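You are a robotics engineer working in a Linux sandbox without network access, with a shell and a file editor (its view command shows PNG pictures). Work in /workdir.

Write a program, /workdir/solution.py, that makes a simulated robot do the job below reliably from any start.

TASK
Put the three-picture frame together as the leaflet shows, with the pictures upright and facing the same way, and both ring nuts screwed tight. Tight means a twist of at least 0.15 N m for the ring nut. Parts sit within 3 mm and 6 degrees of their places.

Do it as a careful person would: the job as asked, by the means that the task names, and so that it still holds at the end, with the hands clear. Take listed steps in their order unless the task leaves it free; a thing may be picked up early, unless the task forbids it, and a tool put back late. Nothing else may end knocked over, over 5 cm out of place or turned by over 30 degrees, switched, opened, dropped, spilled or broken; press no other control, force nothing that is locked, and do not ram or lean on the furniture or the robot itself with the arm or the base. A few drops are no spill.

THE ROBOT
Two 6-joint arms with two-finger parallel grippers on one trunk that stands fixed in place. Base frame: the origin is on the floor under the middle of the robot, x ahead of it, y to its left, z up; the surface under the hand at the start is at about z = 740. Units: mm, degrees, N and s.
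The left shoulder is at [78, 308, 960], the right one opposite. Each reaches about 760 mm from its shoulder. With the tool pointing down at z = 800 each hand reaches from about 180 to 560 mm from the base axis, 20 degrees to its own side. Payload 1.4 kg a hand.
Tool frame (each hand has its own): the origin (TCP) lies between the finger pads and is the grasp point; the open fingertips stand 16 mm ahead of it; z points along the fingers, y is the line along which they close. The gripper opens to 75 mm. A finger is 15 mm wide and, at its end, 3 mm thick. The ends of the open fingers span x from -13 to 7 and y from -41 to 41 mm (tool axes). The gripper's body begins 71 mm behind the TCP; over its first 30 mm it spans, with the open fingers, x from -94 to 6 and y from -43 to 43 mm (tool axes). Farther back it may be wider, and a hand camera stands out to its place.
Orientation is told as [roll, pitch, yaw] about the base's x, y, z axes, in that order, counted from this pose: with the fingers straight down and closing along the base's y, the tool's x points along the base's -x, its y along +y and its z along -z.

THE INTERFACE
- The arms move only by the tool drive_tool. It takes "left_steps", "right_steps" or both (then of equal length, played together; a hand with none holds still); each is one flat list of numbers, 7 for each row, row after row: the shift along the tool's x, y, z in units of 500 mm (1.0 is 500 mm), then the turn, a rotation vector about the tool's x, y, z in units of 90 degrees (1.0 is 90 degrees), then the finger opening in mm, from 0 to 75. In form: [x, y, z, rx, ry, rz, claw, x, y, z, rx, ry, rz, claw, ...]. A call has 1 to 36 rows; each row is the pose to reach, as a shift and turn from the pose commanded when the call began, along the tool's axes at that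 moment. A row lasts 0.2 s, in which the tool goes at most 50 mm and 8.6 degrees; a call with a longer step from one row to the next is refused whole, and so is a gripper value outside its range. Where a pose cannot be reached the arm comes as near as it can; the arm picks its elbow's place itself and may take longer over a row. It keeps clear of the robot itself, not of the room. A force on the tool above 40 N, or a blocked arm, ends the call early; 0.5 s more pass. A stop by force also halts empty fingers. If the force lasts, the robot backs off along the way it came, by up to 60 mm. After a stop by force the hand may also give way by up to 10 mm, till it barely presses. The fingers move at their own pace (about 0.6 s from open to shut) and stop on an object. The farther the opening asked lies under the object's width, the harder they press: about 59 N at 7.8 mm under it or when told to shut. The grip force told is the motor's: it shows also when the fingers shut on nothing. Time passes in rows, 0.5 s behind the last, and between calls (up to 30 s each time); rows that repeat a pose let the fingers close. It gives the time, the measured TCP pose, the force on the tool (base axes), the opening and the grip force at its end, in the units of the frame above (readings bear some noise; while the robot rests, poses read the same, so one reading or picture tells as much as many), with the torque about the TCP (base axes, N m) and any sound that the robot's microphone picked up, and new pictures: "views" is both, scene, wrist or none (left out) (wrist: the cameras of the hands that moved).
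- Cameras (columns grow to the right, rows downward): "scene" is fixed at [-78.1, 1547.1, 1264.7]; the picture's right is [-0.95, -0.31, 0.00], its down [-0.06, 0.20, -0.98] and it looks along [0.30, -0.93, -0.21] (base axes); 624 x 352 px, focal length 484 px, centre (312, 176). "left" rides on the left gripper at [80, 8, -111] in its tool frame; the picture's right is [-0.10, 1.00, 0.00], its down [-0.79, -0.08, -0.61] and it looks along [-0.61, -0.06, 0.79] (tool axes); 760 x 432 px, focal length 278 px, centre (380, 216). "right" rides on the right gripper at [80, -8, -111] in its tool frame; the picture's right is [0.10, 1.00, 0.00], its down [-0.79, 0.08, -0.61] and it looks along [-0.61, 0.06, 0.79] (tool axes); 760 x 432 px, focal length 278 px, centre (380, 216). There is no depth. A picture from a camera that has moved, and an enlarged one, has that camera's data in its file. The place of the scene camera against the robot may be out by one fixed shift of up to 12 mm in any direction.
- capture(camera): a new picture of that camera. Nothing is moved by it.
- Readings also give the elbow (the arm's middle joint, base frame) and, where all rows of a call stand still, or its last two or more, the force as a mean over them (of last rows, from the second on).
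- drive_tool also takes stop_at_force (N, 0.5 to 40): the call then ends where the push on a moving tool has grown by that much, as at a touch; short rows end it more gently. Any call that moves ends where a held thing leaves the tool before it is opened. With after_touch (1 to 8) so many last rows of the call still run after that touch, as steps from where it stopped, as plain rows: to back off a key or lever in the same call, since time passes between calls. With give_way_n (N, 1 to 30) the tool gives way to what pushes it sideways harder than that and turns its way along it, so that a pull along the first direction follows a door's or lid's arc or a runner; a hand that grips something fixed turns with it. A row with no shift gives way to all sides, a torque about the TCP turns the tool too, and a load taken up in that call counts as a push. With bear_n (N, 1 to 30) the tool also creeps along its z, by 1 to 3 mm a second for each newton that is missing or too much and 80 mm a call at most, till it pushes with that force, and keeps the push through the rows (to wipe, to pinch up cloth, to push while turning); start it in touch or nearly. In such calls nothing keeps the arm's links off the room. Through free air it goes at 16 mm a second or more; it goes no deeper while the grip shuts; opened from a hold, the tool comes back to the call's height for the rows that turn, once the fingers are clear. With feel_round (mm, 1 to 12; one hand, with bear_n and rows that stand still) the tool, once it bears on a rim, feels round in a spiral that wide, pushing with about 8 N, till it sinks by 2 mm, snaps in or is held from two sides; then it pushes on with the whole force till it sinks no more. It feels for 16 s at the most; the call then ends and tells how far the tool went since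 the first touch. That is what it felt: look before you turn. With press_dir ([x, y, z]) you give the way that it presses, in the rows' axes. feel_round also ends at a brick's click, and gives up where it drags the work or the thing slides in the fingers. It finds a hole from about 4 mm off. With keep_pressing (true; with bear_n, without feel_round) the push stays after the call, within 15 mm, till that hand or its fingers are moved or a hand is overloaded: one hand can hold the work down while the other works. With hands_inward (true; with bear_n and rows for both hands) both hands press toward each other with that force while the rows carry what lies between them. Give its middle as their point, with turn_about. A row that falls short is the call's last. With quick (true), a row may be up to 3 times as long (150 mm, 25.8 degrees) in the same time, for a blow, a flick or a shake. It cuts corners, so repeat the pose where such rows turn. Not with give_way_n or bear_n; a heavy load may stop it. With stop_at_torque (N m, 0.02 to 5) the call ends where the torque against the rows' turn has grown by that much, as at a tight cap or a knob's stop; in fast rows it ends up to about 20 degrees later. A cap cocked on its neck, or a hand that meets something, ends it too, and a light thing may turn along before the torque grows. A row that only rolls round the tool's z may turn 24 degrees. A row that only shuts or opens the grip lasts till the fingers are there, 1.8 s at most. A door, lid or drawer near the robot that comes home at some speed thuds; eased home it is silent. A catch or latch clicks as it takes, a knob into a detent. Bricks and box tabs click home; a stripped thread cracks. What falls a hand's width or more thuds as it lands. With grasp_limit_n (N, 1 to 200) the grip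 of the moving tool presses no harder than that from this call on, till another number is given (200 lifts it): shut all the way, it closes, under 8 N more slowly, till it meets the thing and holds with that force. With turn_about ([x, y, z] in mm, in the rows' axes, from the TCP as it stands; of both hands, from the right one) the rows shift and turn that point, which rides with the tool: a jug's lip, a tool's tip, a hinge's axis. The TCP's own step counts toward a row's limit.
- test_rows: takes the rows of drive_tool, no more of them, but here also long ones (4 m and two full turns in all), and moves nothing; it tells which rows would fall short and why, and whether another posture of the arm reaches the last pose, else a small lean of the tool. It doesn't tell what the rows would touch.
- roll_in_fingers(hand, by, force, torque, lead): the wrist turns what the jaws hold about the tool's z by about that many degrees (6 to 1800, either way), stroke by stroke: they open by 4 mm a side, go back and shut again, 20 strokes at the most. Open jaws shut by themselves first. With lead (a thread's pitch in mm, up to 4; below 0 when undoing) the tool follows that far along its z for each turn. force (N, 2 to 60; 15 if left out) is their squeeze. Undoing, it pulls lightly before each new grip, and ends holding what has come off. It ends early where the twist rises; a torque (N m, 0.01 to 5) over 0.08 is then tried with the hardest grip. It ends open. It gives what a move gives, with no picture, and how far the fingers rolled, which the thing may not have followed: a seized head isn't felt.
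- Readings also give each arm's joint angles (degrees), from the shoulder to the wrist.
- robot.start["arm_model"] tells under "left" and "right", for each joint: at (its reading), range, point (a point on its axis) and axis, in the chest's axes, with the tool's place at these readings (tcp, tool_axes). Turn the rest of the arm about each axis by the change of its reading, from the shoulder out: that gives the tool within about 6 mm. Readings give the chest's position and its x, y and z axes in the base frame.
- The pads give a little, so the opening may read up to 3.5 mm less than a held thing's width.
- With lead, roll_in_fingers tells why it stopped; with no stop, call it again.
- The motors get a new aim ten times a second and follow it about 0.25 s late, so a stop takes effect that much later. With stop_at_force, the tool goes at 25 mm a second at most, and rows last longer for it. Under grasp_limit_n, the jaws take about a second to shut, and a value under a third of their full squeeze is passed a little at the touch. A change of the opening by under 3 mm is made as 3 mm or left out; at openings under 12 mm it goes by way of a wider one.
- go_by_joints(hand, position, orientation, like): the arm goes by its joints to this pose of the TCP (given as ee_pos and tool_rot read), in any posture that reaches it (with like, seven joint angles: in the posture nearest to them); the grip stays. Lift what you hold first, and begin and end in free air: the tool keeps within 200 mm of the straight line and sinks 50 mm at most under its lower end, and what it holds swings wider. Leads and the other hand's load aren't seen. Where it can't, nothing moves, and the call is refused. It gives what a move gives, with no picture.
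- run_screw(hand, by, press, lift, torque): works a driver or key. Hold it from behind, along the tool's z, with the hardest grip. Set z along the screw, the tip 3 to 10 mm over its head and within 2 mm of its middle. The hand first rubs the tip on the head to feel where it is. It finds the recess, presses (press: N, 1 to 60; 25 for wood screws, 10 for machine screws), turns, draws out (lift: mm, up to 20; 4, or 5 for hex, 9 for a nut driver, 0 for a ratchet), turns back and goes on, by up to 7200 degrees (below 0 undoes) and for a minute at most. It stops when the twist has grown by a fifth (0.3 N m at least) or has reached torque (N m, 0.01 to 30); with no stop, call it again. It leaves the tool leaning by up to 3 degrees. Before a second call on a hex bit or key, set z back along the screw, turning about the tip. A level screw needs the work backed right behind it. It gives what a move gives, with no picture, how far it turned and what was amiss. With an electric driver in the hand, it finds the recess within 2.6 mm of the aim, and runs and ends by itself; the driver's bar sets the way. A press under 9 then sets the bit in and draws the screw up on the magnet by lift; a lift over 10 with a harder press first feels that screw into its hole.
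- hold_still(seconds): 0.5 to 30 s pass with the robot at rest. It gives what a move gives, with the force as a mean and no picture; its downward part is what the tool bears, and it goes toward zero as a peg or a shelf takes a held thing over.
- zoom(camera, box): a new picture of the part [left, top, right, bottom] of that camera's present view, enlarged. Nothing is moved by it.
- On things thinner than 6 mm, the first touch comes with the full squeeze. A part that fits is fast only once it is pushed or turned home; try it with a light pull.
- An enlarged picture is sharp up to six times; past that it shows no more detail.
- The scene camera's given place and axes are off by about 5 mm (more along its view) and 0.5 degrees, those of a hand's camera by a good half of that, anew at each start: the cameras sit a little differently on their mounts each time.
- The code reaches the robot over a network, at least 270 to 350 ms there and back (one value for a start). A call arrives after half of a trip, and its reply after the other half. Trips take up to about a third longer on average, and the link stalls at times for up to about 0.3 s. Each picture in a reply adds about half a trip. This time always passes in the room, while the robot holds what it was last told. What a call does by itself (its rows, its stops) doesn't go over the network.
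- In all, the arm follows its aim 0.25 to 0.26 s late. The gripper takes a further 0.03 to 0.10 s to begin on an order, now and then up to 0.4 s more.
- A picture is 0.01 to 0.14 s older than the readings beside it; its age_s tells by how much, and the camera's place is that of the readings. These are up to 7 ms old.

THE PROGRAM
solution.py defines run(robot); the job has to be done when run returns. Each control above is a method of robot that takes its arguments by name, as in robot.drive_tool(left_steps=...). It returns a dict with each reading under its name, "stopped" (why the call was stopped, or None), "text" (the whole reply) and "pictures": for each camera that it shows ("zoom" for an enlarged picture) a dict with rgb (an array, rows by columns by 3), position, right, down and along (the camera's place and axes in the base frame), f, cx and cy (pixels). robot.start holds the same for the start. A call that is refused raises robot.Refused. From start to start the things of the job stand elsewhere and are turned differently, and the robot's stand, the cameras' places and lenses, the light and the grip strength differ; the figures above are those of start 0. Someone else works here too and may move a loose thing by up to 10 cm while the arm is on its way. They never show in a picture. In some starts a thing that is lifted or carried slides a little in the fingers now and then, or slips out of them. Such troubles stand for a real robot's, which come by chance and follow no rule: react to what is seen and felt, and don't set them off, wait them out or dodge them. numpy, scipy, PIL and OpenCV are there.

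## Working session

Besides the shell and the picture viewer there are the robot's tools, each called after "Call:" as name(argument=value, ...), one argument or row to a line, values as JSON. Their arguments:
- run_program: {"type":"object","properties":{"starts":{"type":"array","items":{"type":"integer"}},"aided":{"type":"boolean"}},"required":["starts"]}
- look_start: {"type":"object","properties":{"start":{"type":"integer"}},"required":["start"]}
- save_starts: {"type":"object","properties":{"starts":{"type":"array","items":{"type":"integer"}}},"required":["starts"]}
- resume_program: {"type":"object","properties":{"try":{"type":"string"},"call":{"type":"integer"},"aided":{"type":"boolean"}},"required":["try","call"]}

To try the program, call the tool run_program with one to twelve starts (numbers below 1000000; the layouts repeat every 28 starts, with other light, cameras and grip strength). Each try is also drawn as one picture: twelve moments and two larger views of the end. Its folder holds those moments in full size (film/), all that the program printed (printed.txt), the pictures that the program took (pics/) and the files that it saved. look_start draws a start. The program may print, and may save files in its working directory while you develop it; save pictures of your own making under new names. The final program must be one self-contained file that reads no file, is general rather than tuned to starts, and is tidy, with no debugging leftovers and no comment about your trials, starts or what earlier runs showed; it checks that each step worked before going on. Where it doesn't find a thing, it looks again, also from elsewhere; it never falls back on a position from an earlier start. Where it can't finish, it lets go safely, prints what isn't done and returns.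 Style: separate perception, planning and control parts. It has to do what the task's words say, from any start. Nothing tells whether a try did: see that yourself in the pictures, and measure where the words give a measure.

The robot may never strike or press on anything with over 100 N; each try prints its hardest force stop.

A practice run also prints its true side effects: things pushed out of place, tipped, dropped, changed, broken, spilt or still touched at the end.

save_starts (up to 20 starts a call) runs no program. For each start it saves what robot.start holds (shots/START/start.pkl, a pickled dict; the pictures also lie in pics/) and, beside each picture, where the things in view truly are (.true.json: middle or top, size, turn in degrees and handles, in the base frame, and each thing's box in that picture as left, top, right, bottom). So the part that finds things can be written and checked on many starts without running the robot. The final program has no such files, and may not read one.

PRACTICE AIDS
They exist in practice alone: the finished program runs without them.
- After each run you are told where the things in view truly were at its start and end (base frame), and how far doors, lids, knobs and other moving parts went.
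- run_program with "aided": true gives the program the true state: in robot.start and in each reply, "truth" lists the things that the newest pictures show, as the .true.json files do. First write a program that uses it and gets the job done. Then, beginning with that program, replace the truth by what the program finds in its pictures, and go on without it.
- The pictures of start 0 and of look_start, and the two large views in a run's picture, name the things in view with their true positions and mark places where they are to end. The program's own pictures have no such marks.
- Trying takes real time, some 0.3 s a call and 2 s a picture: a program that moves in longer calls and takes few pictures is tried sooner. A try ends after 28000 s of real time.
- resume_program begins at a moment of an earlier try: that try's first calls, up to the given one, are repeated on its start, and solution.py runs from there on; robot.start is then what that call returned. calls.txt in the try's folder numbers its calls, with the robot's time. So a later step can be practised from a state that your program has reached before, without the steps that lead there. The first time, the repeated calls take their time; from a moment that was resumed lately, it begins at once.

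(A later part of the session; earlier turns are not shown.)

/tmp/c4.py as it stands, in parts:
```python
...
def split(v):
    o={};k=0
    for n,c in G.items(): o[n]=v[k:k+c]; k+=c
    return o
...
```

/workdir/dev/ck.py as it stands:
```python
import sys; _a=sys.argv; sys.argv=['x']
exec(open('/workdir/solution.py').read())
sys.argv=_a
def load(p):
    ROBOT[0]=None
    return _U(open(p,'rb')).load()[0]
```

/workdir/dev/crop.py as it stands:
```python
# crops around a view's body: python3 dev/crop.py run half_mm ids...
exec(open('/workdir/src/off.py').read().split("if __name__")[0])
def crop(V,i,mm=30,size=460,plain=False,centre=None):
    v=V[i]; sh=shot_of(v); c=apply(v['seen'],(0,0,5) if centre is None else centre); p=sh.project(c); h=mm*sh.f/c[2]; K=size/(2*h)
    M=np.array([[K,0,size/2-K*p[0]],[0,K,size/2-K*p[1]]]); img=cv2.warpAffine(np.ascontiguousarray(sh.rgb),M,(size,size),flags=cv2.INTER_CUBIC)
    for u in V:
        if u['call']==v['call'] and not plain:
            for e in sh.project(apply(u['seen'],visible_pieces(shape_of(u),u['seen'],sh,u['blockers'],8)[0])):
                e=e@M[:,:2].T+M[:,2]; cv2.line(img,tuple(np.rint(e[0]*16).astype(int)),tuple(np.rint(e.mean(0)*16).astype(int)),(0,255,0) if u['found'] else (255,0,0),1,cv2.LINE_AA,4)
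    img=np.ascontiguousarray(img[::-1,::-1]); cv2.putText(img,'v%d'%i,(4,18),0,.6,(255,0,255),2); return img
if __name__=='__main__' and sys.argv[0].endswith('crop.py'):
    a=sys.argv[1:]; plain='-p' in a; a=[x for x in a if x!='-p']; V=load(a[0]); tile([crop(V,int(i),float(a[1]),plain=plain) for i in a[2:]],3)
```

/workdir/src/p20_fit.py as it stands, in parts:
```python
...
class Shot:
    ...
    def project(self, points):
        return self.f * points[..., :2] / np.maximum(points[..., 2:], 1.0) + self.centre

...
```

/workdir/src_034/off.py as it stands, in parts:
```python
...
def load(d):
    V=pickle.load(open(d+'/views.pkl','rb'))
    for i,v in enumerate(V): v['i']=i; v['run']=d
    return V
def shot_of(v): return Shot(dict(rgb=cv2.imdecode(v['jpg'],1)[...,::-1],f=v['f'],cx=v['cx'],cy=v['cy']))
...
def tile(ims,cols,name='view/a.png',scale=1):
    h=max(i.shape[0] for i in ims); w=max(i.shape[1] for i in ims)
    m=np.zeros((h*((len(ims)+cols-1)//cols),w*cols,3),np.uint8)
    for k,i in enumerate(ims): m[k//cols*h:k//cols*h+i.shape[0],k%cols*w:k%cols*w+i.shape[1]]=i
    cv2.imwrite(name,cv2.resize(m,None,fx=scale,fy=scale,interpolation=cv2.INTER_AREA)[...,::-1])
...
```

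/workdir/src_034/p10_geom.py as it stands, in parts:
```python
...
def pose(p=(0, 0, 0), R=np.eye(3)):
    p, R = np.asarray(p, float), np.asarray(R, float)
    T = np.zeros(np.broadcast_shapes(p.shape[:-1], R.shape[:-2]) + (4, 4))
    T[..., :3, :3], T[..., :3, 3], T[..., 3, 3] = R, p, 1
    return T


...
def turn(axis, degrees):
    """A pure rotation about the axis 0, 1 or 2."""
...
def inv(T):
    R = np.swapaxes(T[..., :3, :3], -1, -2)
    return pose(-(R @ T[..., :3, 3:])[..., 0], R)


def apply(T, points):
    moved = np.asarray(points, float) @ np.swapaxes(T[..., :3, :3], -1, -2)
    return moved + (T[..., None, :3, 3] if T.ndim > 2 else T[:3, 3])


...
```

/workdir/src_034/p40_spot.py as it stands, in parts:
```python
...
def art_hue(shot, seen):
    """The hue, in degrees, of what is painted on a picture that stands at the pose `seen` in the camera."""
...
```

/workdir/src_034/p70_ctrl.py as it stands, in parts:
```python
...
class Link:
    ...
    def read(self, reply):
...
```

```bash
cd /workdir && grep -A1 'take ring nut' runs/035_start8/notes.txt | grep -o ' v[0-9]*' | tr -d '\n'; echo; grep -A1 'take ring nut' runs/035_start9/notes.txt | grep -o ' v[0-9]*' | tr -d '\n'; python3 dev/crop.py -p runs/035_start8 32 425 426 452 453 $(grep -A1 'take ring nut' runs/035_start8/notes.txt | grep -o ' v[0-9]*' | tr -d 'v' | sed -n '3p;5p')
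```

```text
 v426 v453 v480 v485 v644 v649 v654 v923 v928 v933
 v486 v492 v497 v502 v640 v645
```

View /workdir/view/a.png

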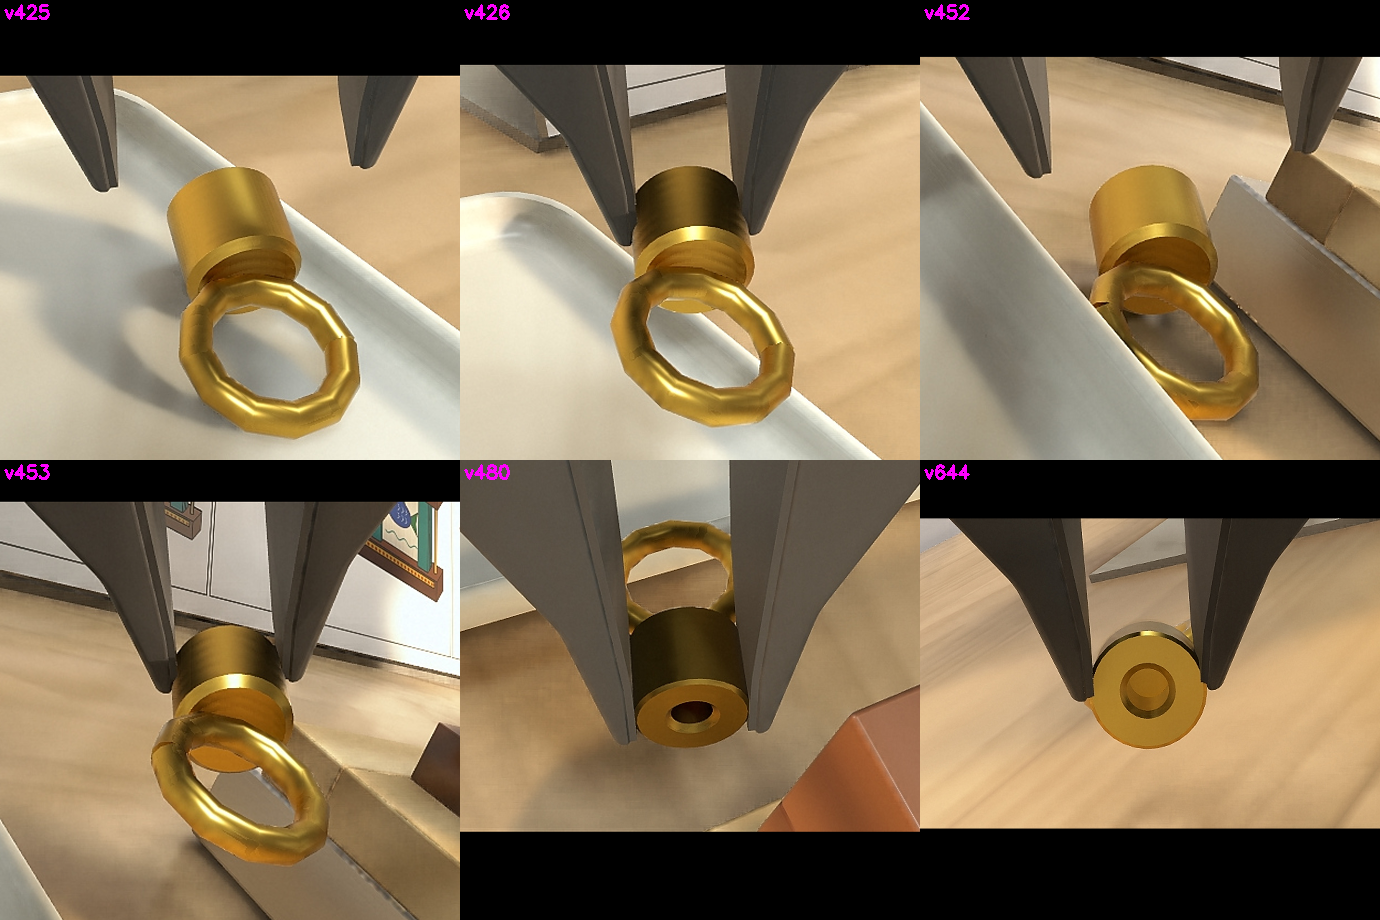

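```bash
cd /workdir && grep -B9 'TROUBLE c255' runs/035_start12/notes.txt | cut -c1-150; grep 'move picture\|take picture' runs/035_start12/notes.txt; echo; grep -B4 'TROUBLE c246' runs/035_start3/notes.txt | cut -c1-150;  grep 'move picture\|take picture\|^R' runs/035_start3/notes.txt; echo; grep -B8 -A12 'TROUBLE c877' runs/035_start14/notes.txt | cut -c1-150; grep -h 'move picture\|take picture' runs/03[35]*/notes.txt | cut -c1-100 | paste - - | cut -c14-160 | sort | awk '{$7="";$8="";$9="";$10="";$11="";$12="";$13="";print}' | head -70
```

```text
  v147 r picture z3.1 sup 0.81 48  [1.06 0.28 -0.07 -0.14 -0.99 -0.31] sd [0.80 0.60 0.60 0.30 0.50 0.40] 0.0s
  near [-0.62 -1.29 0.01 -0.27 -0.17 0.11]
  v148 r picture z3.1 sup 0.84 49  [0.70 0.27 0.14 -0.08 -1.09 -0.15] sd [0.70 0.60 0.60 0.30 0.50 0.40] 0.0s
  near [0.76 -1.17 0.78 -0.23 -0.30 0.07]
  v149 r picture z3.0 sup 0.84 49  [0.89 0.01 0.46 -0.13 -1.09 -0.24] sd [0.70 0.60 0.60 0.30 0.50 0.40] 0.0s
  near [0.41 1.21 2.32 -0.34 -0.21 -0.26]
  v150 r picture z3.1 sup 0.86 48  [1.06 -0.17 0.17 -0.19 -1.02 -0.11] sd [0.70 0.60 0.60 0.30 0.50 0.40] 0.0s
  near [2.84 1.81 0.32 -0.65 0.32 0.01]
take picture right miss [-5.16 -7.96 -11.40 2.68 -0.21 0.26]
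TROUBLE c255 the fingers do not get around the picture
move picture 0.12 right lean 25 70.00 [514.11 -138.09 809.05] True
take picture right miss [-5.16 -7.96 -11.40 2.68 -0.21 0.26]
move picture 0.60 right lean 25 70.00 [513.54 -137.84 809.01] True
take picture right miss [1.48 0.71 -0.81 -0.47 0.21 0.33] width 69.10
move picture 0.15 right lean 35 70.00 [514.52 -57.88 809.02] True
take picture right miss [0.81 0.47 -0.38 -0.13 0.16 0.08] width 68.90
move picture 0.14 right lean 35 70.00 [509.69 -220.19 808.97] True
take picture right miss [-0.69 -1.47 -0.75 -0.29 0.02 -0.01] width 68.90

  v186 l post z2.7 sup 0.96 48  [1.39 0.27 -0.83 -0.67 -0.55 2.21] sd [1.20 1.00 1.10 1.00 1.10 1.10] 0.2s
POST 121.60 [0.24 -0.15 0.15 0.03 -0.10 0.85] ([415.0, 42.0, 810.0], -88.0, 0)
DONE c246 t438 post 4
move picture inf left lean 10 70.00 [411.66 1.15 809.00] True
TROUBLE c246 no way was found to take the picture
R foot rail [0.50 -0.83 0.02] yaw -0 tilt 0/0  
R leaflet [5.35 -3.83 -0.94] yaw -0 tilt 2/0  
R post [2.87 0.85 0.17] yaw 1 tilt 0/0  
R ring nut [5.11 1.86 -1.42] yaw 0 tilt 88/88  
R ring nut [4.33 2.33 -0.67] yaw 0 tilt 106/105  
R post [1.53 0.32 0.07] yaw 1 tilt 0/0  
R post [3.58 2.15 -0.02] yaw -1 tilt 0/0  
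R tray [4.13 5.37 -4.94] yaw -1 tilt 0/0  
R post [2.99 1.60 0.02] yaw -1 tilt 0/0  
R head rail [-0.47 -0.55 0.16] yaw -0 tilt 0/0  
R picture [-1.40 -0.63 -0.05] yaw -0 tilt 0/0 small flower p 4
R picture [-1.37 -1.49 -0.04] yaw 0 tilt 0/0 small fish pic -122
R tray [-0.82 -1.72 -5.23] yaw 0 tilt 0/0  
R picture [-0.97 -0.49 -0.04] yaw -0 tilt 0/0 small elephant 32
R missing []
move picture inf left lean 10 70.00 [411.66 1.15 809.00] True
move picture 0.53 right lean 10 70.00 [411.53 -80.04 808.99] True
take picture right miss [-0.64 0.31 0.85 -0.05 0.15 -0.09] width 69.00
move picture 0.14 right lean 25 70.00 [411.54 0.92 809.04] True
take picture right miss [2.54 1.02 1.50 -0.24 0.42 0.33] width 69.00
move picture 0.11 right lean 20 70.00 [411.23 -161.46 809.01] True
take picture right miss [1.22 0.76 -0.00 -0.19 0.27 0.25] width 69.00
ROUTE short 0.65
ROUTE short 12.70
ROUTE short 12.62
ROUTE short 12.61
ROUTE short 12.60
ROUTE short 12.54

put down 5 [0.50 -1.46 0.54]
  v836 l ring nut z5.6 sup 0.75 47  [0.94 1.03 -0.04 -7.14 -2.56 -13.22] sd [1.60 1.60 2.10 3.20 2.30 3.40] 0.2s
move ring nut 1.15 right lean 75 16.00 [357.90 -53.47 751.07] False
  v837 r ring nut z3.6 sup 0.87 57  [0.05 0.89 0.45 -0.29 -0.35 -0.64] sd [1.80 1.60 2.00 0.60 0.60 0.90] 0.2s
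  v838 r ring nut z3.8 sup 0.90 71  [-0.25 0.73 -0.03 -0.09 0.04 -0.58] sd [0.70 0.50 0.70 0.40 0.50 0.90] 0.0s
  near [-0.32 0.57 -0.16 0.13 0.02 0.18]
take ring nut right miss [-0.20 0.35 -0.28 0.12 0.14 0.16] width 14.50
  v839 r ring nut z3.5 sup 0.88 56  [-0.56 0.72 1.26 -1.23 -3.14 -8.65] sd [2.10 1.70 2.70 5.20 7.90 5.00] 0.2s
TROUBLE c877 the right arm cannot reach
  v840 r ring nut z3.4 sup 0.89 56  [-0.13 0.04 0.12 0.15 -0.00 -0.75] sd [0.60 0.30 0.70 0.60 0.70 0.90] 0.0s
TROUBLE c879 the right arm cannot reach
  v841 r ring nut z3.4 sup 0.89 56  [-0.10 0.01 0.12 -0.02 -0.07 -0.49] sd [0.50 0.30 0.60 0.50 0.70 0.70] 0.0s
put down 5 [2.56 1.90 -0.57]
ORIENT left False 0.92 34 True
ORIENT left False 0.92 34 True
  v842 l foot rail z1.0 sup 0.92 34  [-0.12 -0.31 0.81 -0.00 0.06 -0.07] sd [3.50 3.10 2.70 0.40 0.50 0.40] 0.1s
  v843 l head rail z1.0 sup 0.95 48  [-0.61 0.22 -0.46 -0.04 -0.14 -0.08] sd [1.20 0.70 1.60 0.20 0.30 0.20] 0.1s
D v844 l leaflet score 0.62  sup [0.98] 8 at 790,-40 tilt 2 dz 4 
D v845 l tray score 0.89  sup [0.95] 35 at 440,-320 tilt 2 dz 1 true 15
D v846 l ring nut score 0.69  sup [0.88 0.88 0.87] 46 at 355,10 tilt 11 dz -5 true 5
  v847 l foot rail z1.0 sup 0.78 27  [-0.82 -0.68 0.48 -0.07 0.09 -0.02] sd [2.40 1.90 2.20 0.30 0.30 0.30] 0.2s
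0.11 right lean 20 70.00 [413.20        [-1.63 -0.48 -1.11 0.13 -0.37 -0.09] width 68.80
0.11 right lean 20 70.00 [414.39        [0.54 0.04 0.49 -0.22 -0.20 0.16] width 68.80
0.11 right lean 20 70.00 [451.96        [1.24 -0.05 1.42 -0.19 0.01 -0.34] width 69.00
0.11 right lean 20 70.00 [466.97        [-1.93 -0.48 -0.40 -0.15 0.16 -0.27] width 69.00
0.11 right lean 25 70.00 [474.36        [-0.56 0.34 0.03 -0.24 0.38 -0.58] width 69.00
0.12 right lean 15 70.00 [451.70        [0.28 0.73 -1.15 -0.01 -0.00 -0.25] width 68.70
0.12 right lean 20 70.00 [412.71        [-1.13 0.16 0.04 -0.11 -0.06 0.38] width 68.80
0.12 right lean 25 70.00 [452.63        [1.26 0.86 0.29 -0.28 0.18 -0.07] width 68.70
0.12 right lean 25 70.00 [460.57        [0.86 -1.00 0.68 -0.05 0.03 0.01] width 68.90
0.12 right lean 25 70.00 [469.03        [1.12 -1.17 -0.12 -0.21 0.33 -0.08] width 68.80
0.12 right lean 25 70.00 [471.91        [0.29 0.44 0.45 -0.52 0.29 0.06] width 68.90
0.12 right lean 25 70.00 [508.72        [1.55 0.64 1.74 -0.79 0.44 0.19] width 69.00
0.12 right lean 25 70.00 [514.11        [-5.16 -7.96 -11.40 2.68 -0.21 0.26]
0.13 right lean 30 70.00 [507.65        [-0.76 -0.10 -0.59 -0.17 -0.00 -0.27] width 68.90
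0.13 right lean 30 70.00 [510.27        [0.35 0.14 -0.27 -0.44 -0.09 -0.31] width 69.00
0.14 right lean 35 70.00 [509.69        [-0.69 -1.47 -0.75 -0.29 0.02 -0.01] width 68.90
0.15 right lean 35 70.00 [474.12        [1.36 -0.38 -0.23 -0.18 0.26 0.11] width 69.00
0.15 right lean 35 70.00 [510.97        [0.02 0.07 -0.78 -0.46 0.23 -0.11] width 69.00
0.15 right lean 35 70.00 [514.52        [0.81 0.47 -0.38 -0.13 0.16 0.08] width 68.90
0.16 right lean 25 70.00 [473.28        [-1.46 -1.01 -0.72 -0.11 -0.26 -0.05] width 69.00
0.19 right lean 35 70.00 [465.28        [-1.31 -1.31 0.03 0.03 -0.39 -0.06] width 69.00
0.37 right lean 45 70.00 [465.65        [-1.99 0.93 0.63 0.25 -0.29 0.02] width 68.80
0.41 right lean 20 70.00 [465.54        [1.76 -0.27 0.76 0.13 0.23 -0.62] width 69.00
0.50 right lean 50 70.00 [506.63        [0.92 0.42 0.37 0.23 -0.00 -0.02] width 69.10
0.60 right lean 25 70.00 [513.54        [1.48 0.71 -0.81 -0.47 0.21 0.33] width 69.10
0.61 right lean 30 70.00 [467.67        [-0.88 -0.12 0.32 0.19 0.05 -0.31] width 68.80
0.82 right lean 35 70.00 [505.89        [1.78 0.52 0.69 0.05 0.14 -0.19] width 68.90
1.27 right lean 50 70.00 [460.27        [-1.21 0.16 0.47 -0.04 0.12 -0.26] width 68.90
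1.43 right lean 50 70.00 [471.50        [0.02 -0.24 -0.53 -0.06 0.21 -0.06] width 69.10
1.50 right lean 30 70.00 [459.93        [0.83 0.09 0.16 -0.15 -0.03 -0.13] width 68.90
1.71 right lean 30 70.00 [470.36        [2.37 -0.21 0.45 -0.16 0.40 -0.16] width 69.10
inf left lean 10 70.00 [411.66        lean 10 70.00 [411.53 -80.04 808.99] True
right miss [-0.27 -1.44 -1.26 0.02        right lean 10 70.00 [418.44 -35.62 809.00] True
right miss [-0.46 -0.20 0.48 -0.37        right lean 20 70.00 [462.76 -115.41 809.04] True
right miss [-0.64 0.31 0.85 -0.05        right lean 25 70.00 [411.54 0.92 809.04] True
right miss [-2.00 -1.57 -1.59 -0.17        right lean 15 70.00 [471.97 -70.90 808.94] True
right miss [-3.14 -1.52 0.14 0.26        right lean 20 70.00 [418.46 -117.22 809.05] True
right miss [0.40 -0.76 -0.31 -0.34        right lean 40 70.00 [463.53 46.74 808.92] True
right miss [0.68 -1.00 -0.16 -0.05        right lean 30 70.00 [470.13 11.21 808.90] True
right miss [0.93 0.08 -0.19 -0.46        right lean 20 70.00 [474.07 -150.98 809.01] True
right miss [1.01 -0.33 -0.52 -0.39        right lean 30 70.00 [421.31 45.11 808.90] True
right miss [1.22 0.76 -0.00 -0.19        right lean 20 70.00 [463.60 -34.63 809.01] True
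right miss [2.54 1.02 1.50 -0.24        right lean 20 70.00 [411.23 -161.46 809.01] True
right miss [3.25 -0.43 1.51 -0.01       
```

```bash
cd /workdir && grep -h '^R picture' runs/*/notes.txt | awk '{print $(NF-2)$(NF-1), $NF}' | sed 's/small//' | sort -k1,1 -k2,2n | awk '{if($1!=p){printf "\n%s:",$1;p=$1}; printf " %s",$2}'; echo; cat > dev/t6.py <<'EOF'
exec(open('/workdir/src/off.py').read().split("if __name__")[0])
ims=[]
for r in sorted(glob.glob('runs/03[35]_*')):
    V=load(r); L=open(r+'/notes.txt').read().split('\n'); out=[]
    for i,l in enumerate(L):
        if l.startswith('move picture') and 'inf' not in l:
            k=int(L[i+1].split()[0][1:]) if L[i+1].startswith('  v') else None
            if k is None: continue
            v=V[k]; sh=shot_of(v); out.append(round(art_hue(sh,v['seen'])))
            src=sh.project(apply(v['seen'],[(-2.5,35,70),(-2.5,-35,70),(-2.5,-35,0),(-2.5,35,0)])).astype(np.float32)
            ims.append(cv2.warpPerspective(np.ascontiguousarray(sh.rgb),cv2.getPerspectiveTransform(src,np.float32([(0,0),(110,0),(110,110),(0,110)])),(110,110)))
    print(r,out)
V=load('runs/035_start3')
for v in V:
    if v['name']=='picture' and 'ground' in v and v['support']>.6:
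        sh=shot_of(v); src=sh.project(apply(v['seen'],[(-2.5,35,70),(-2.5,-35,70),(-2.5,-35,0),(-2.5,35,0)])).astype(np.float32); print(v['i'],art_hue(sh,v['seen']))
        ims.append(cv2.warpPerspective(np.ascontiguousarray(sh.rgb),cv2.getPerspectiveTransform(src,np.float32([(0,0),(110,0),(110,110),(0,110)])),(110,110)))
tile(ims,12)
EOF
python3 dev/t6.py
```

```text
elephant: 32 36 36 36 37 38 39 39 39 40 40 40 40 40 41 41 41 41 41 41 41 41 41 41 41 42 42 42 42 42 42 42 42 51 52 67
fishpic: -125 -125 -124 -124 -124 -123 -123 -123 -123 -123 -123 -123 -123 -123 -123 -123 -122 -122 -122 -122 -122 -122 -122 -122 -121 -121 -121 -121 -121 -121 -121 -121 -120 -120 -120 -120
flowerp: 2 2 2 2 2 2 2 2 3 3 3 3 3 3 3 3 3 3 3 3 3 4 4 4 4 4 4 4 4 4 4 4 4 4 4 4
runs/033_start0 [44, 3, -124]
runs/033_start11 [43, 4, -124]
runs/033_start13 [47, 4, -124]
runs/033_start17 [46, 4, -126]
runs/033_start2 [45, 3, -124]
runs/033_start4 [44, 4, -124]
runs/033_start6 []
runs/033_start7 []
runs/035_start1 [45, 3, -126]
runs/035_start10 [45, 3, -126]
runs/035_start12 [45, 45, 4, -123]
runs/035_start14 [3, -126]
runs/035_start3 [45, 4, -124]
runs/035_start5 [4, -125]
runs/035_start8 [58, 4, -126]
runs/035_start9 [44, 4, -124]
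26 -118.34231
28 32.282974
31 4.3971725
32 -121.85379
91 33.239964
198 -118.566574
200 33.46839
203 3.6791189
204 -122.600426
230 32.85982
```

View /workdir/view/a.png

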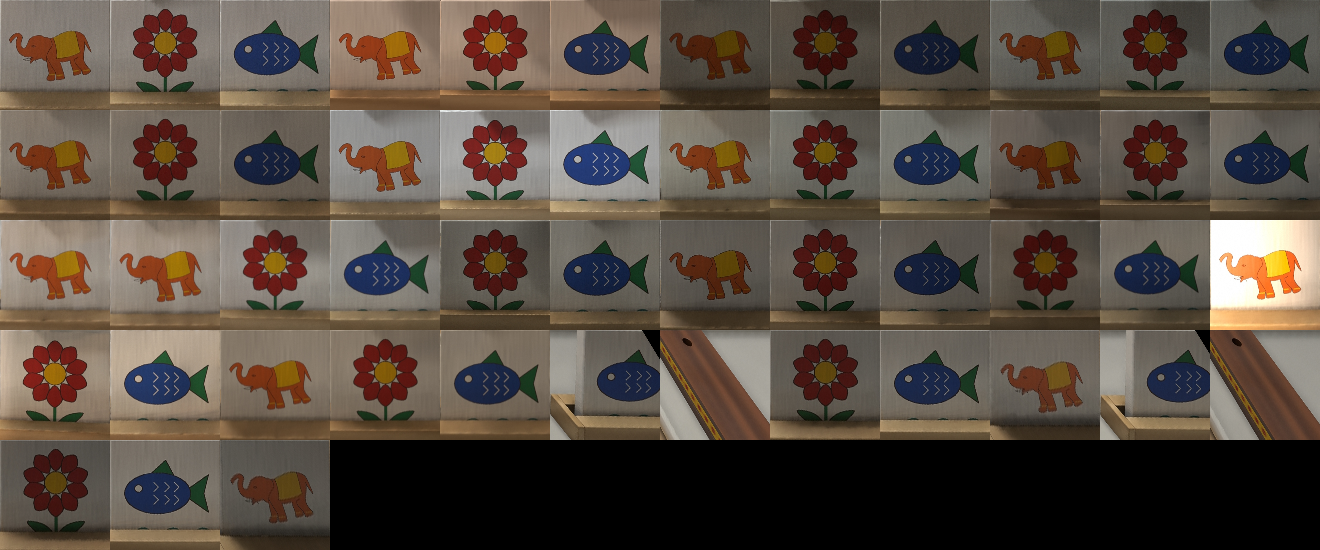

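```bash
cd /workdir && cat > dev/t7.py <<'EOF'
import glob,re,collections
R=collections.defaultdict(list)
for f in sorted(glob.glob('runs/03[3-5]*/notes.txt')):
    for l in open(f):
        m=re.match(r'D v(\d+) . ([a-z ]+) score (\S+) (LOST)? sup \[(\S+?)[ \]].*?(\d+) at .* true (\d+)',l)
        if m and not m[4]: R[m[2],int(m[7])<35].append((float(m[5]),int(m[6]),f.split('/')[1],m[1],m[7]))
for k,v in sorted(R.items()):
    v.sort(); print(k,len(v),' '.join('%.2f/%d'%x[:2]+('' if k[1] else '(%s %s d%s)'%x[2:]) for x in (v[:14] if k[1] else v[::-1][:7])))
EOF
python3 dev/t7.py; grep 'D v2[68] \|D v91 ' runs/035_start3/notes.txt; cat dev/plan.py | head -40
```

```text
('foot rail', False) 4 0.98/115(034_start11 4 d79) 0.97/127(033_start17 4 d47) 0.97/120(033_start11 4 d48) 0.59/123(035_start8 4 d38)
('foot rail', True) 18 0.96/104 0.97/76 0.97/117 0.97/119 0.98/106 0.98/111 0.98/115 0.98/128 0.99/99 0.99/99 0.99/105 0.99/105 0.99/108 0.99/112
('head rail', False) 8 0.93/26(035_start3 30 d35) 0.90/36(034_start2 28 d35) 0.90/34(033_start2 26 d35) 0.87/40(034_start12 8 d50) 0.84/40(035_start12 24 d49) 0.79/25(035_start3 202 d42) 0.77/43(033_start11 707 d80)
('head rail', True) 29 0.83/57 0.85/58 0.87/58 0.87/58 0.87/58 0.87/58 0.87/59 0.90/51 0.92/52 0.93/58 0.93/58 0.93/59 0.93/59 0.94/42
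('leaflet', True) 9 0.99/16 0.99/16 1.00/17 1.00/17 1.00/18 1.00/18 1.00/18 1.00/20 1.00/26
('picture', False) 5 0.85/24(034_start12 14 d37) 0.83/31(033_start6 376 d50) 0.75/24(033_start6 53 d36) 0.65/23(035_start3 28 d117) 0.64/23(035_start3 200 d114)
('picture', True) 101 0.61/19 0.63/30 0.64/17 0.64/24 0.65/25 0.65/34 0.66/23 0.66/34 0.67/23 0.67/25 0.68/26 0.68/26 0.70/24 0.70/34
('post', True) 121 0.57/51 0.59/51 0.64/46 0.66/46 0.67/42 0.69/42 0.75/40 0.80/36 0.81/32 0.81/39 0.82/34 0.82/37 0.82/41 0.83/35
('ring nut', False) 16 0.91/43(035_start8 11 d35) 0.88/46(035_start8 12 d39) 0.87/42(033_start17 11 d36) 0.86/44(035_start10 11 d35) 0.86/44(034_start10 11 d35) 0.79/15(035_start1 926 d282) 0.67/24(035_start1 780 d153)
('ring nut', True) 138 0.60/41 0.79/43 0.80/48 0.81/43 0.81/47 0.81/49 0.81/49 0.82/48 0.82/51 0.83/41 0.83/43 0.83/44 0.83/44 0.83/46
('tray', False) 16 0.99/35(033_start0 916 d49) 0.99/34(033_start13 34 d41) 0.99/34(033_start0 700 d49) 0.99/34(033_start0 444 d49) 0.99/33(033_start0 970 d49) 0.99/33(033_start0 862 d49) 0.99/33(033_start0 808 d48)
('tray', True) 114 0.78/32 0.84/32 0.84/46 0.84/46 0.84/48 0.85/31 0.85/34 0.85/39 0.85/42 0.86/34 0.87/30 0.88/38 0.88/42 0.88/44
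D v26 r picture score 0.28  sup [0.64 0.53 0.44] 17 at 469,-422 tilt 1 dz 0 true 31
D v28 r picture score 0.23  sup [0.65 0.60 0.57] 23 at 481,-335 tilt 1 dz -4 true 117
D v91 r picture score 0.44  sup [0.81 0.81 0.74] 26 at 274,-446 tilt 1 dz -3 true 4
exec(open('/workdir/dev/ck.py').read())
def fmt(m): return '%.2f %s L%.0f w%.0f%s'%(m.cost,m.hand.side[0],180-tilt_of(m.grip.tool),m.grip.width,'' if m.final else ' via(%d,%d)'%tuple(m.place[:2,3]))
for X in (415,465,515):
  for Y in (-130,-30,20,70):
    j=load('runs/034_start4/c51.pkl'); d=shift(X-515,Y+130,0)
    for t in j.world.things:
        if t.carrier is None: t.place=d@t.place
    foot=j.foot; out=[]; t0=time.process_time()
    for k in (1,0,2,3):
        y=SOCKETS[k]; grips=post_grips(abs(y)>100)
        hovering = stack([np.eye(4), shift(z=20) @ turn(1, -6), shift(z=20) @ turn(1, 6)])
        seats = [foot.pose @ shift(0, y, -SOCKET_DEPTH) @ hovering @ turn(2, yaw) for yaw in (0, 180)]
        loose=j.part(POST); costs=[j.planner.next_move(p,grips,seats).cost for p in loose]
        post = loose[np.argmin(np.minimum(costs, 2) + [np.linalg.norm(post.pose[:3, 3] - seats[0][0, :3, 3]) / 1000 for post in loose])]
        m=j.planner.next_move(post,grips,seats,j.spots(post)); out.append(fmt(m))
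        for r in j.world.things:
            if r.carrier is post: j.world.hand_over(r,None)
        j.world.put(post,shift(0,y,-10),np.eye(6),foot)
    for y in (81.1,0,-81.1):
        card=min(j.part(CARD), key=lambda card: card.pose[0, 3])
        out.append('C '+fmt(j.planner.next_move(card,card_grips(),[foot.pose @ shift(0, y, np.array([32, 96]))])))
        for r in j.world.things:
            if r.carrier is card: j.world.hand_over(r,None)
        j.world.put(card,shift(0,y,0),np.eye(6),foot)
    head=j.part(HEAD)[0]
    out.append('H '+fmt(j.planner.next_move(head,head_grips(),[foot.pose @ shift(z=np.array([70, 120])) @ turn(2, yaw) for yaw in (0, 180)],j.spots(head))))
    print(X,Y,' | '.join(out),'%.1fs'%(time.process_time()-t0))
```

```bash
cd /workdir && cat > dev/t8.py <<'EOF'
exec(open('/workdir/src/off.py').read().split("if __name__")[0])
import collections,json,re
C=collections.Counter()
for r in sorted(glob.glob('runs/03[45]_*')):
    V=load(r); calls=collections.defaultdict(list)
    for v in V:
        if 'ground' not in v and v['f']>0: calls[v['call']].append(v)
    for c,vs in calls.items():
        if len(vs)>1 and vs[0]['name']=='foot rail' and vs[-1]['f']>300:
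            base=any(v['found'] for v in vs[:-1]); C[vs[-1]['name'],bool(base),bool(vs[-1]['found'])]+=1
            if not base: C[r,vs[-1]['name']]+=1
for k,v in sorted(C.items(),key=str): print(k,v)
for s in range(20):
    T={}
    for f in glob.glob(f'shots/{s}/pics/*.true.json'):
        t=json.load(open(f))
        for x in (t if isinstance(t,list) else t['things']): T[x['name'],tuple(x['centre'])]=x
    out=[]
    for tray,part in (('frame post tray','grooved post'),('small picture tray',' picture')):
        t=[x for x in T.values() if x['name']==tray]
        if not t: continue
        P=pose(t[0]['centre'])@turn(2,t[0]['yaw']+90); P=P@turn(2,180*(P[0,0]<0))
        out.append(sorted(tuple(np.round(apply(inv(P),x['centre'])[:2]).astype(int).tolist()) for x in T.values() if x['name'].endswith(part)))
    print(s,*out)
mx=np.zeros(6)
for f in glob.glob('runs/03[45]_*/notes.txt'):
    c=np.array([[float(x) for x in re.findall(r'-?\d+\.\d+',l)][3:] for l in open(f) if l.startswith('  level')]); print(f[5:17],np.abs(c).max(0),np.median(np.abs(c),0))
EOF
python3 dev/t8.py
```

```text
('head rail', False, False) 1
('head rail', False, True) 7
('head rail', True, False) 21
('head rail', True, True) 428
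('picture', False, True) 2
('picture', True, False) 28
('picture', True, True) 382
('post', False, True) 2
('post', True, False) 1
('post', True, True) 514
('ring nut', False, False) 1
('ring nut', False, True) 9
('ring nut', True, False) 2
('ring nut', True, True) 550
('runs/034_start19', 'post') 1
('runs/035_start1', 'post') 1
('runs/035_start1', 'ring nut') 7
('runs/035_start12', 'picture') 2
('runs/035_start14', 'head rail') 2
('runs/035_start3', 'head rail') 2
('runs/035_start8', 'ring nut') 3
('runs/035_start9', 'head rail') 4
0 [(-100, 50), (-99, -41), (-30, -40), (-30, 50)] [(-100, -38), (0, -36), (100, -36)]
1 [(-101, 49), (-99, -41), (-31, 50), (-30, -40)] [(-99, -35), (0, -36), (100, -36)]
2 [(-101, -40), (-100, 51), (-31, -40), (-30, 50)] [(-100, -36), (-1, -36), (100, -37)]
3 [(-100, -40), (-100, 51), (-30, -40), (-30, 50)] [(-100, -36), (0, -36), (100, -36)]
4 [(-100, 50), (-99, -40), (-30, 50), (-29, -40)] [(-101, -36), (0, -36), (100, -35)]
5 [(-99, -40), (-99, 50), (-30, -40), (-29, 50)] [(-101, -37), (-1, -36), (99, -36)]
6 [(-100, -40), (-100, 50), (-30, -40), (-30, 50)] [(-100, -36), (0, -36), (100, -36)]
7 [(-100, -40), (-100, 50), (-30, -40), (-30, 50)] [(-100, -36), (0, -36), (100, -35)]
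8 [(-101, -40), (-100, 51), (-31, -40), (-30, 50)] [(-101, -36), (-1, -36), (99, -37)]
9 [(-100, -39), (-100, 51), (-30, -40), (-30, 51)] [(-100, -37), (0, -36), (100, -35)]
10 [(-101, -40), (-100, 50), (-31, -40), (-30, 50)] [(-101, -35), (-1, -36), (99, -36)]
11 [(-100, -40), (-100, 50), (-30, -39), (-30, 51)] [(-100, -35), (-1, -36), (100, -37)]
12 [(-100, -40), (-100, 50), (-31, 50), (-30, -40)] [(-100, -36), (0, -36), (100, -36)]
13 [(-100, -40), (-100, 51), (-30, -40), (-30, 50)] [(-100, -36), (0, -36), (100, -36)]
14 [(-101, -39), (-100, 50), (-30, -39), (-30, 50)] [(-100, -37), (0, -36), (101, -35)]
15 [(-100, -41), (-100, 50), (-31, 50), (-30, -40)] [(-100, -36), (1, -35), (100, -36)]
16 [(-100, 49), (-99, -41), (-30, 50), (-29, -40)] [(-100, -36), (0, -36), (100, -36)]
17 [(-100, -40), (-100, 51), (-30, -40), (-30, 50)] [(-100, -36), (0, -36), (100, -36)]
18 [(-101, 50), (-100, -40), (-31, 50), (-30, -40)] [(-100, -36), (0, -36), (100, -36)]
19 [(-100, -40), (-100, 50), (-30, -41), (-30, 49)] [(-100, -36), (-1, -35), (100, -35)]
035_start8/n [0.13 0.17 0.4  0.5  0.33 0.31] [0.06 0.08 0.15 0.2  0.1  0.07]
034_start2/n [0.11 0.38 0.34 0.22 0.15 0.13] [0.03 0.1  0.2  0.1  0.06 0.11]
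035_start5/n [0.12 0.31 0.54 0.45 0.3  0.25] [0.05 0.1  0.12 0.17 0.08 0.04]
034_start19/ [0.12 0.45 0.39 0.5  0.33 0.43] [0.05 0.04 0.18 0.16 0.03 0.1 ]
035_start12/ [0.1  0.35 0.49 0.27 0.18 0.18] [0.02 0.16 0.23 0.17 0.08 0.05]
035_start10/ [0.62 0.51 0.51 3.22 2.77 0.59] [0.11 0.25 0.14 0.2  0.2  0.08]
034_start11/ [0.06 0.21 0.57 0.52 0.43 0.1 ] [0.05 0.08 0.18 0.08 0.14 0.04]
035_start14/ [0.47 0.56 0.76 2.81 3.95 0.77] [0.06 0.29 0.27 0.28 0.32 0.08]
034_start6/n [0.15 0.36 0.42 0.16 0.07 0.1 ] [0.06 0.18 0.25 0.12 0.05 0.07]
035_start1/n [0.13 0.38 0.68 0.31 0.29 0.25] [0.03 0.15 0.41 0.15 0.07 0.04]
035_start3/n [0.7  0.39 0.44 3.28 2.45 0.73] [0.04 0.15 0.19 0.24 0.16 0.14]
034_start7/n [0.08 0.37 0.4  0.18 0.06 0.12] [0.04 0.23 0.27 0.1  0.04 0.08]
034_start4/n [0.04 0.34 0.47 0.19 0.22 0.12] [0.03 0.2  0.28 0.14 0.08 0.08]
034_start12/ [0.07 0.45 0.62 0.34 0.1  0.19] [0.03 0.13 0.35 0.23 0.09 0.06]
034_start10/ [0.06 0.22 0.25 0.22 0.1  0.03] [0.01 0.09 0.1  0.11 0.08 0.02]
035_start9/n [0.17 0.56 0.47 0.75 0.12 0.53] [0.04 0.07 0.27 0.15 0.06 0.06]
```

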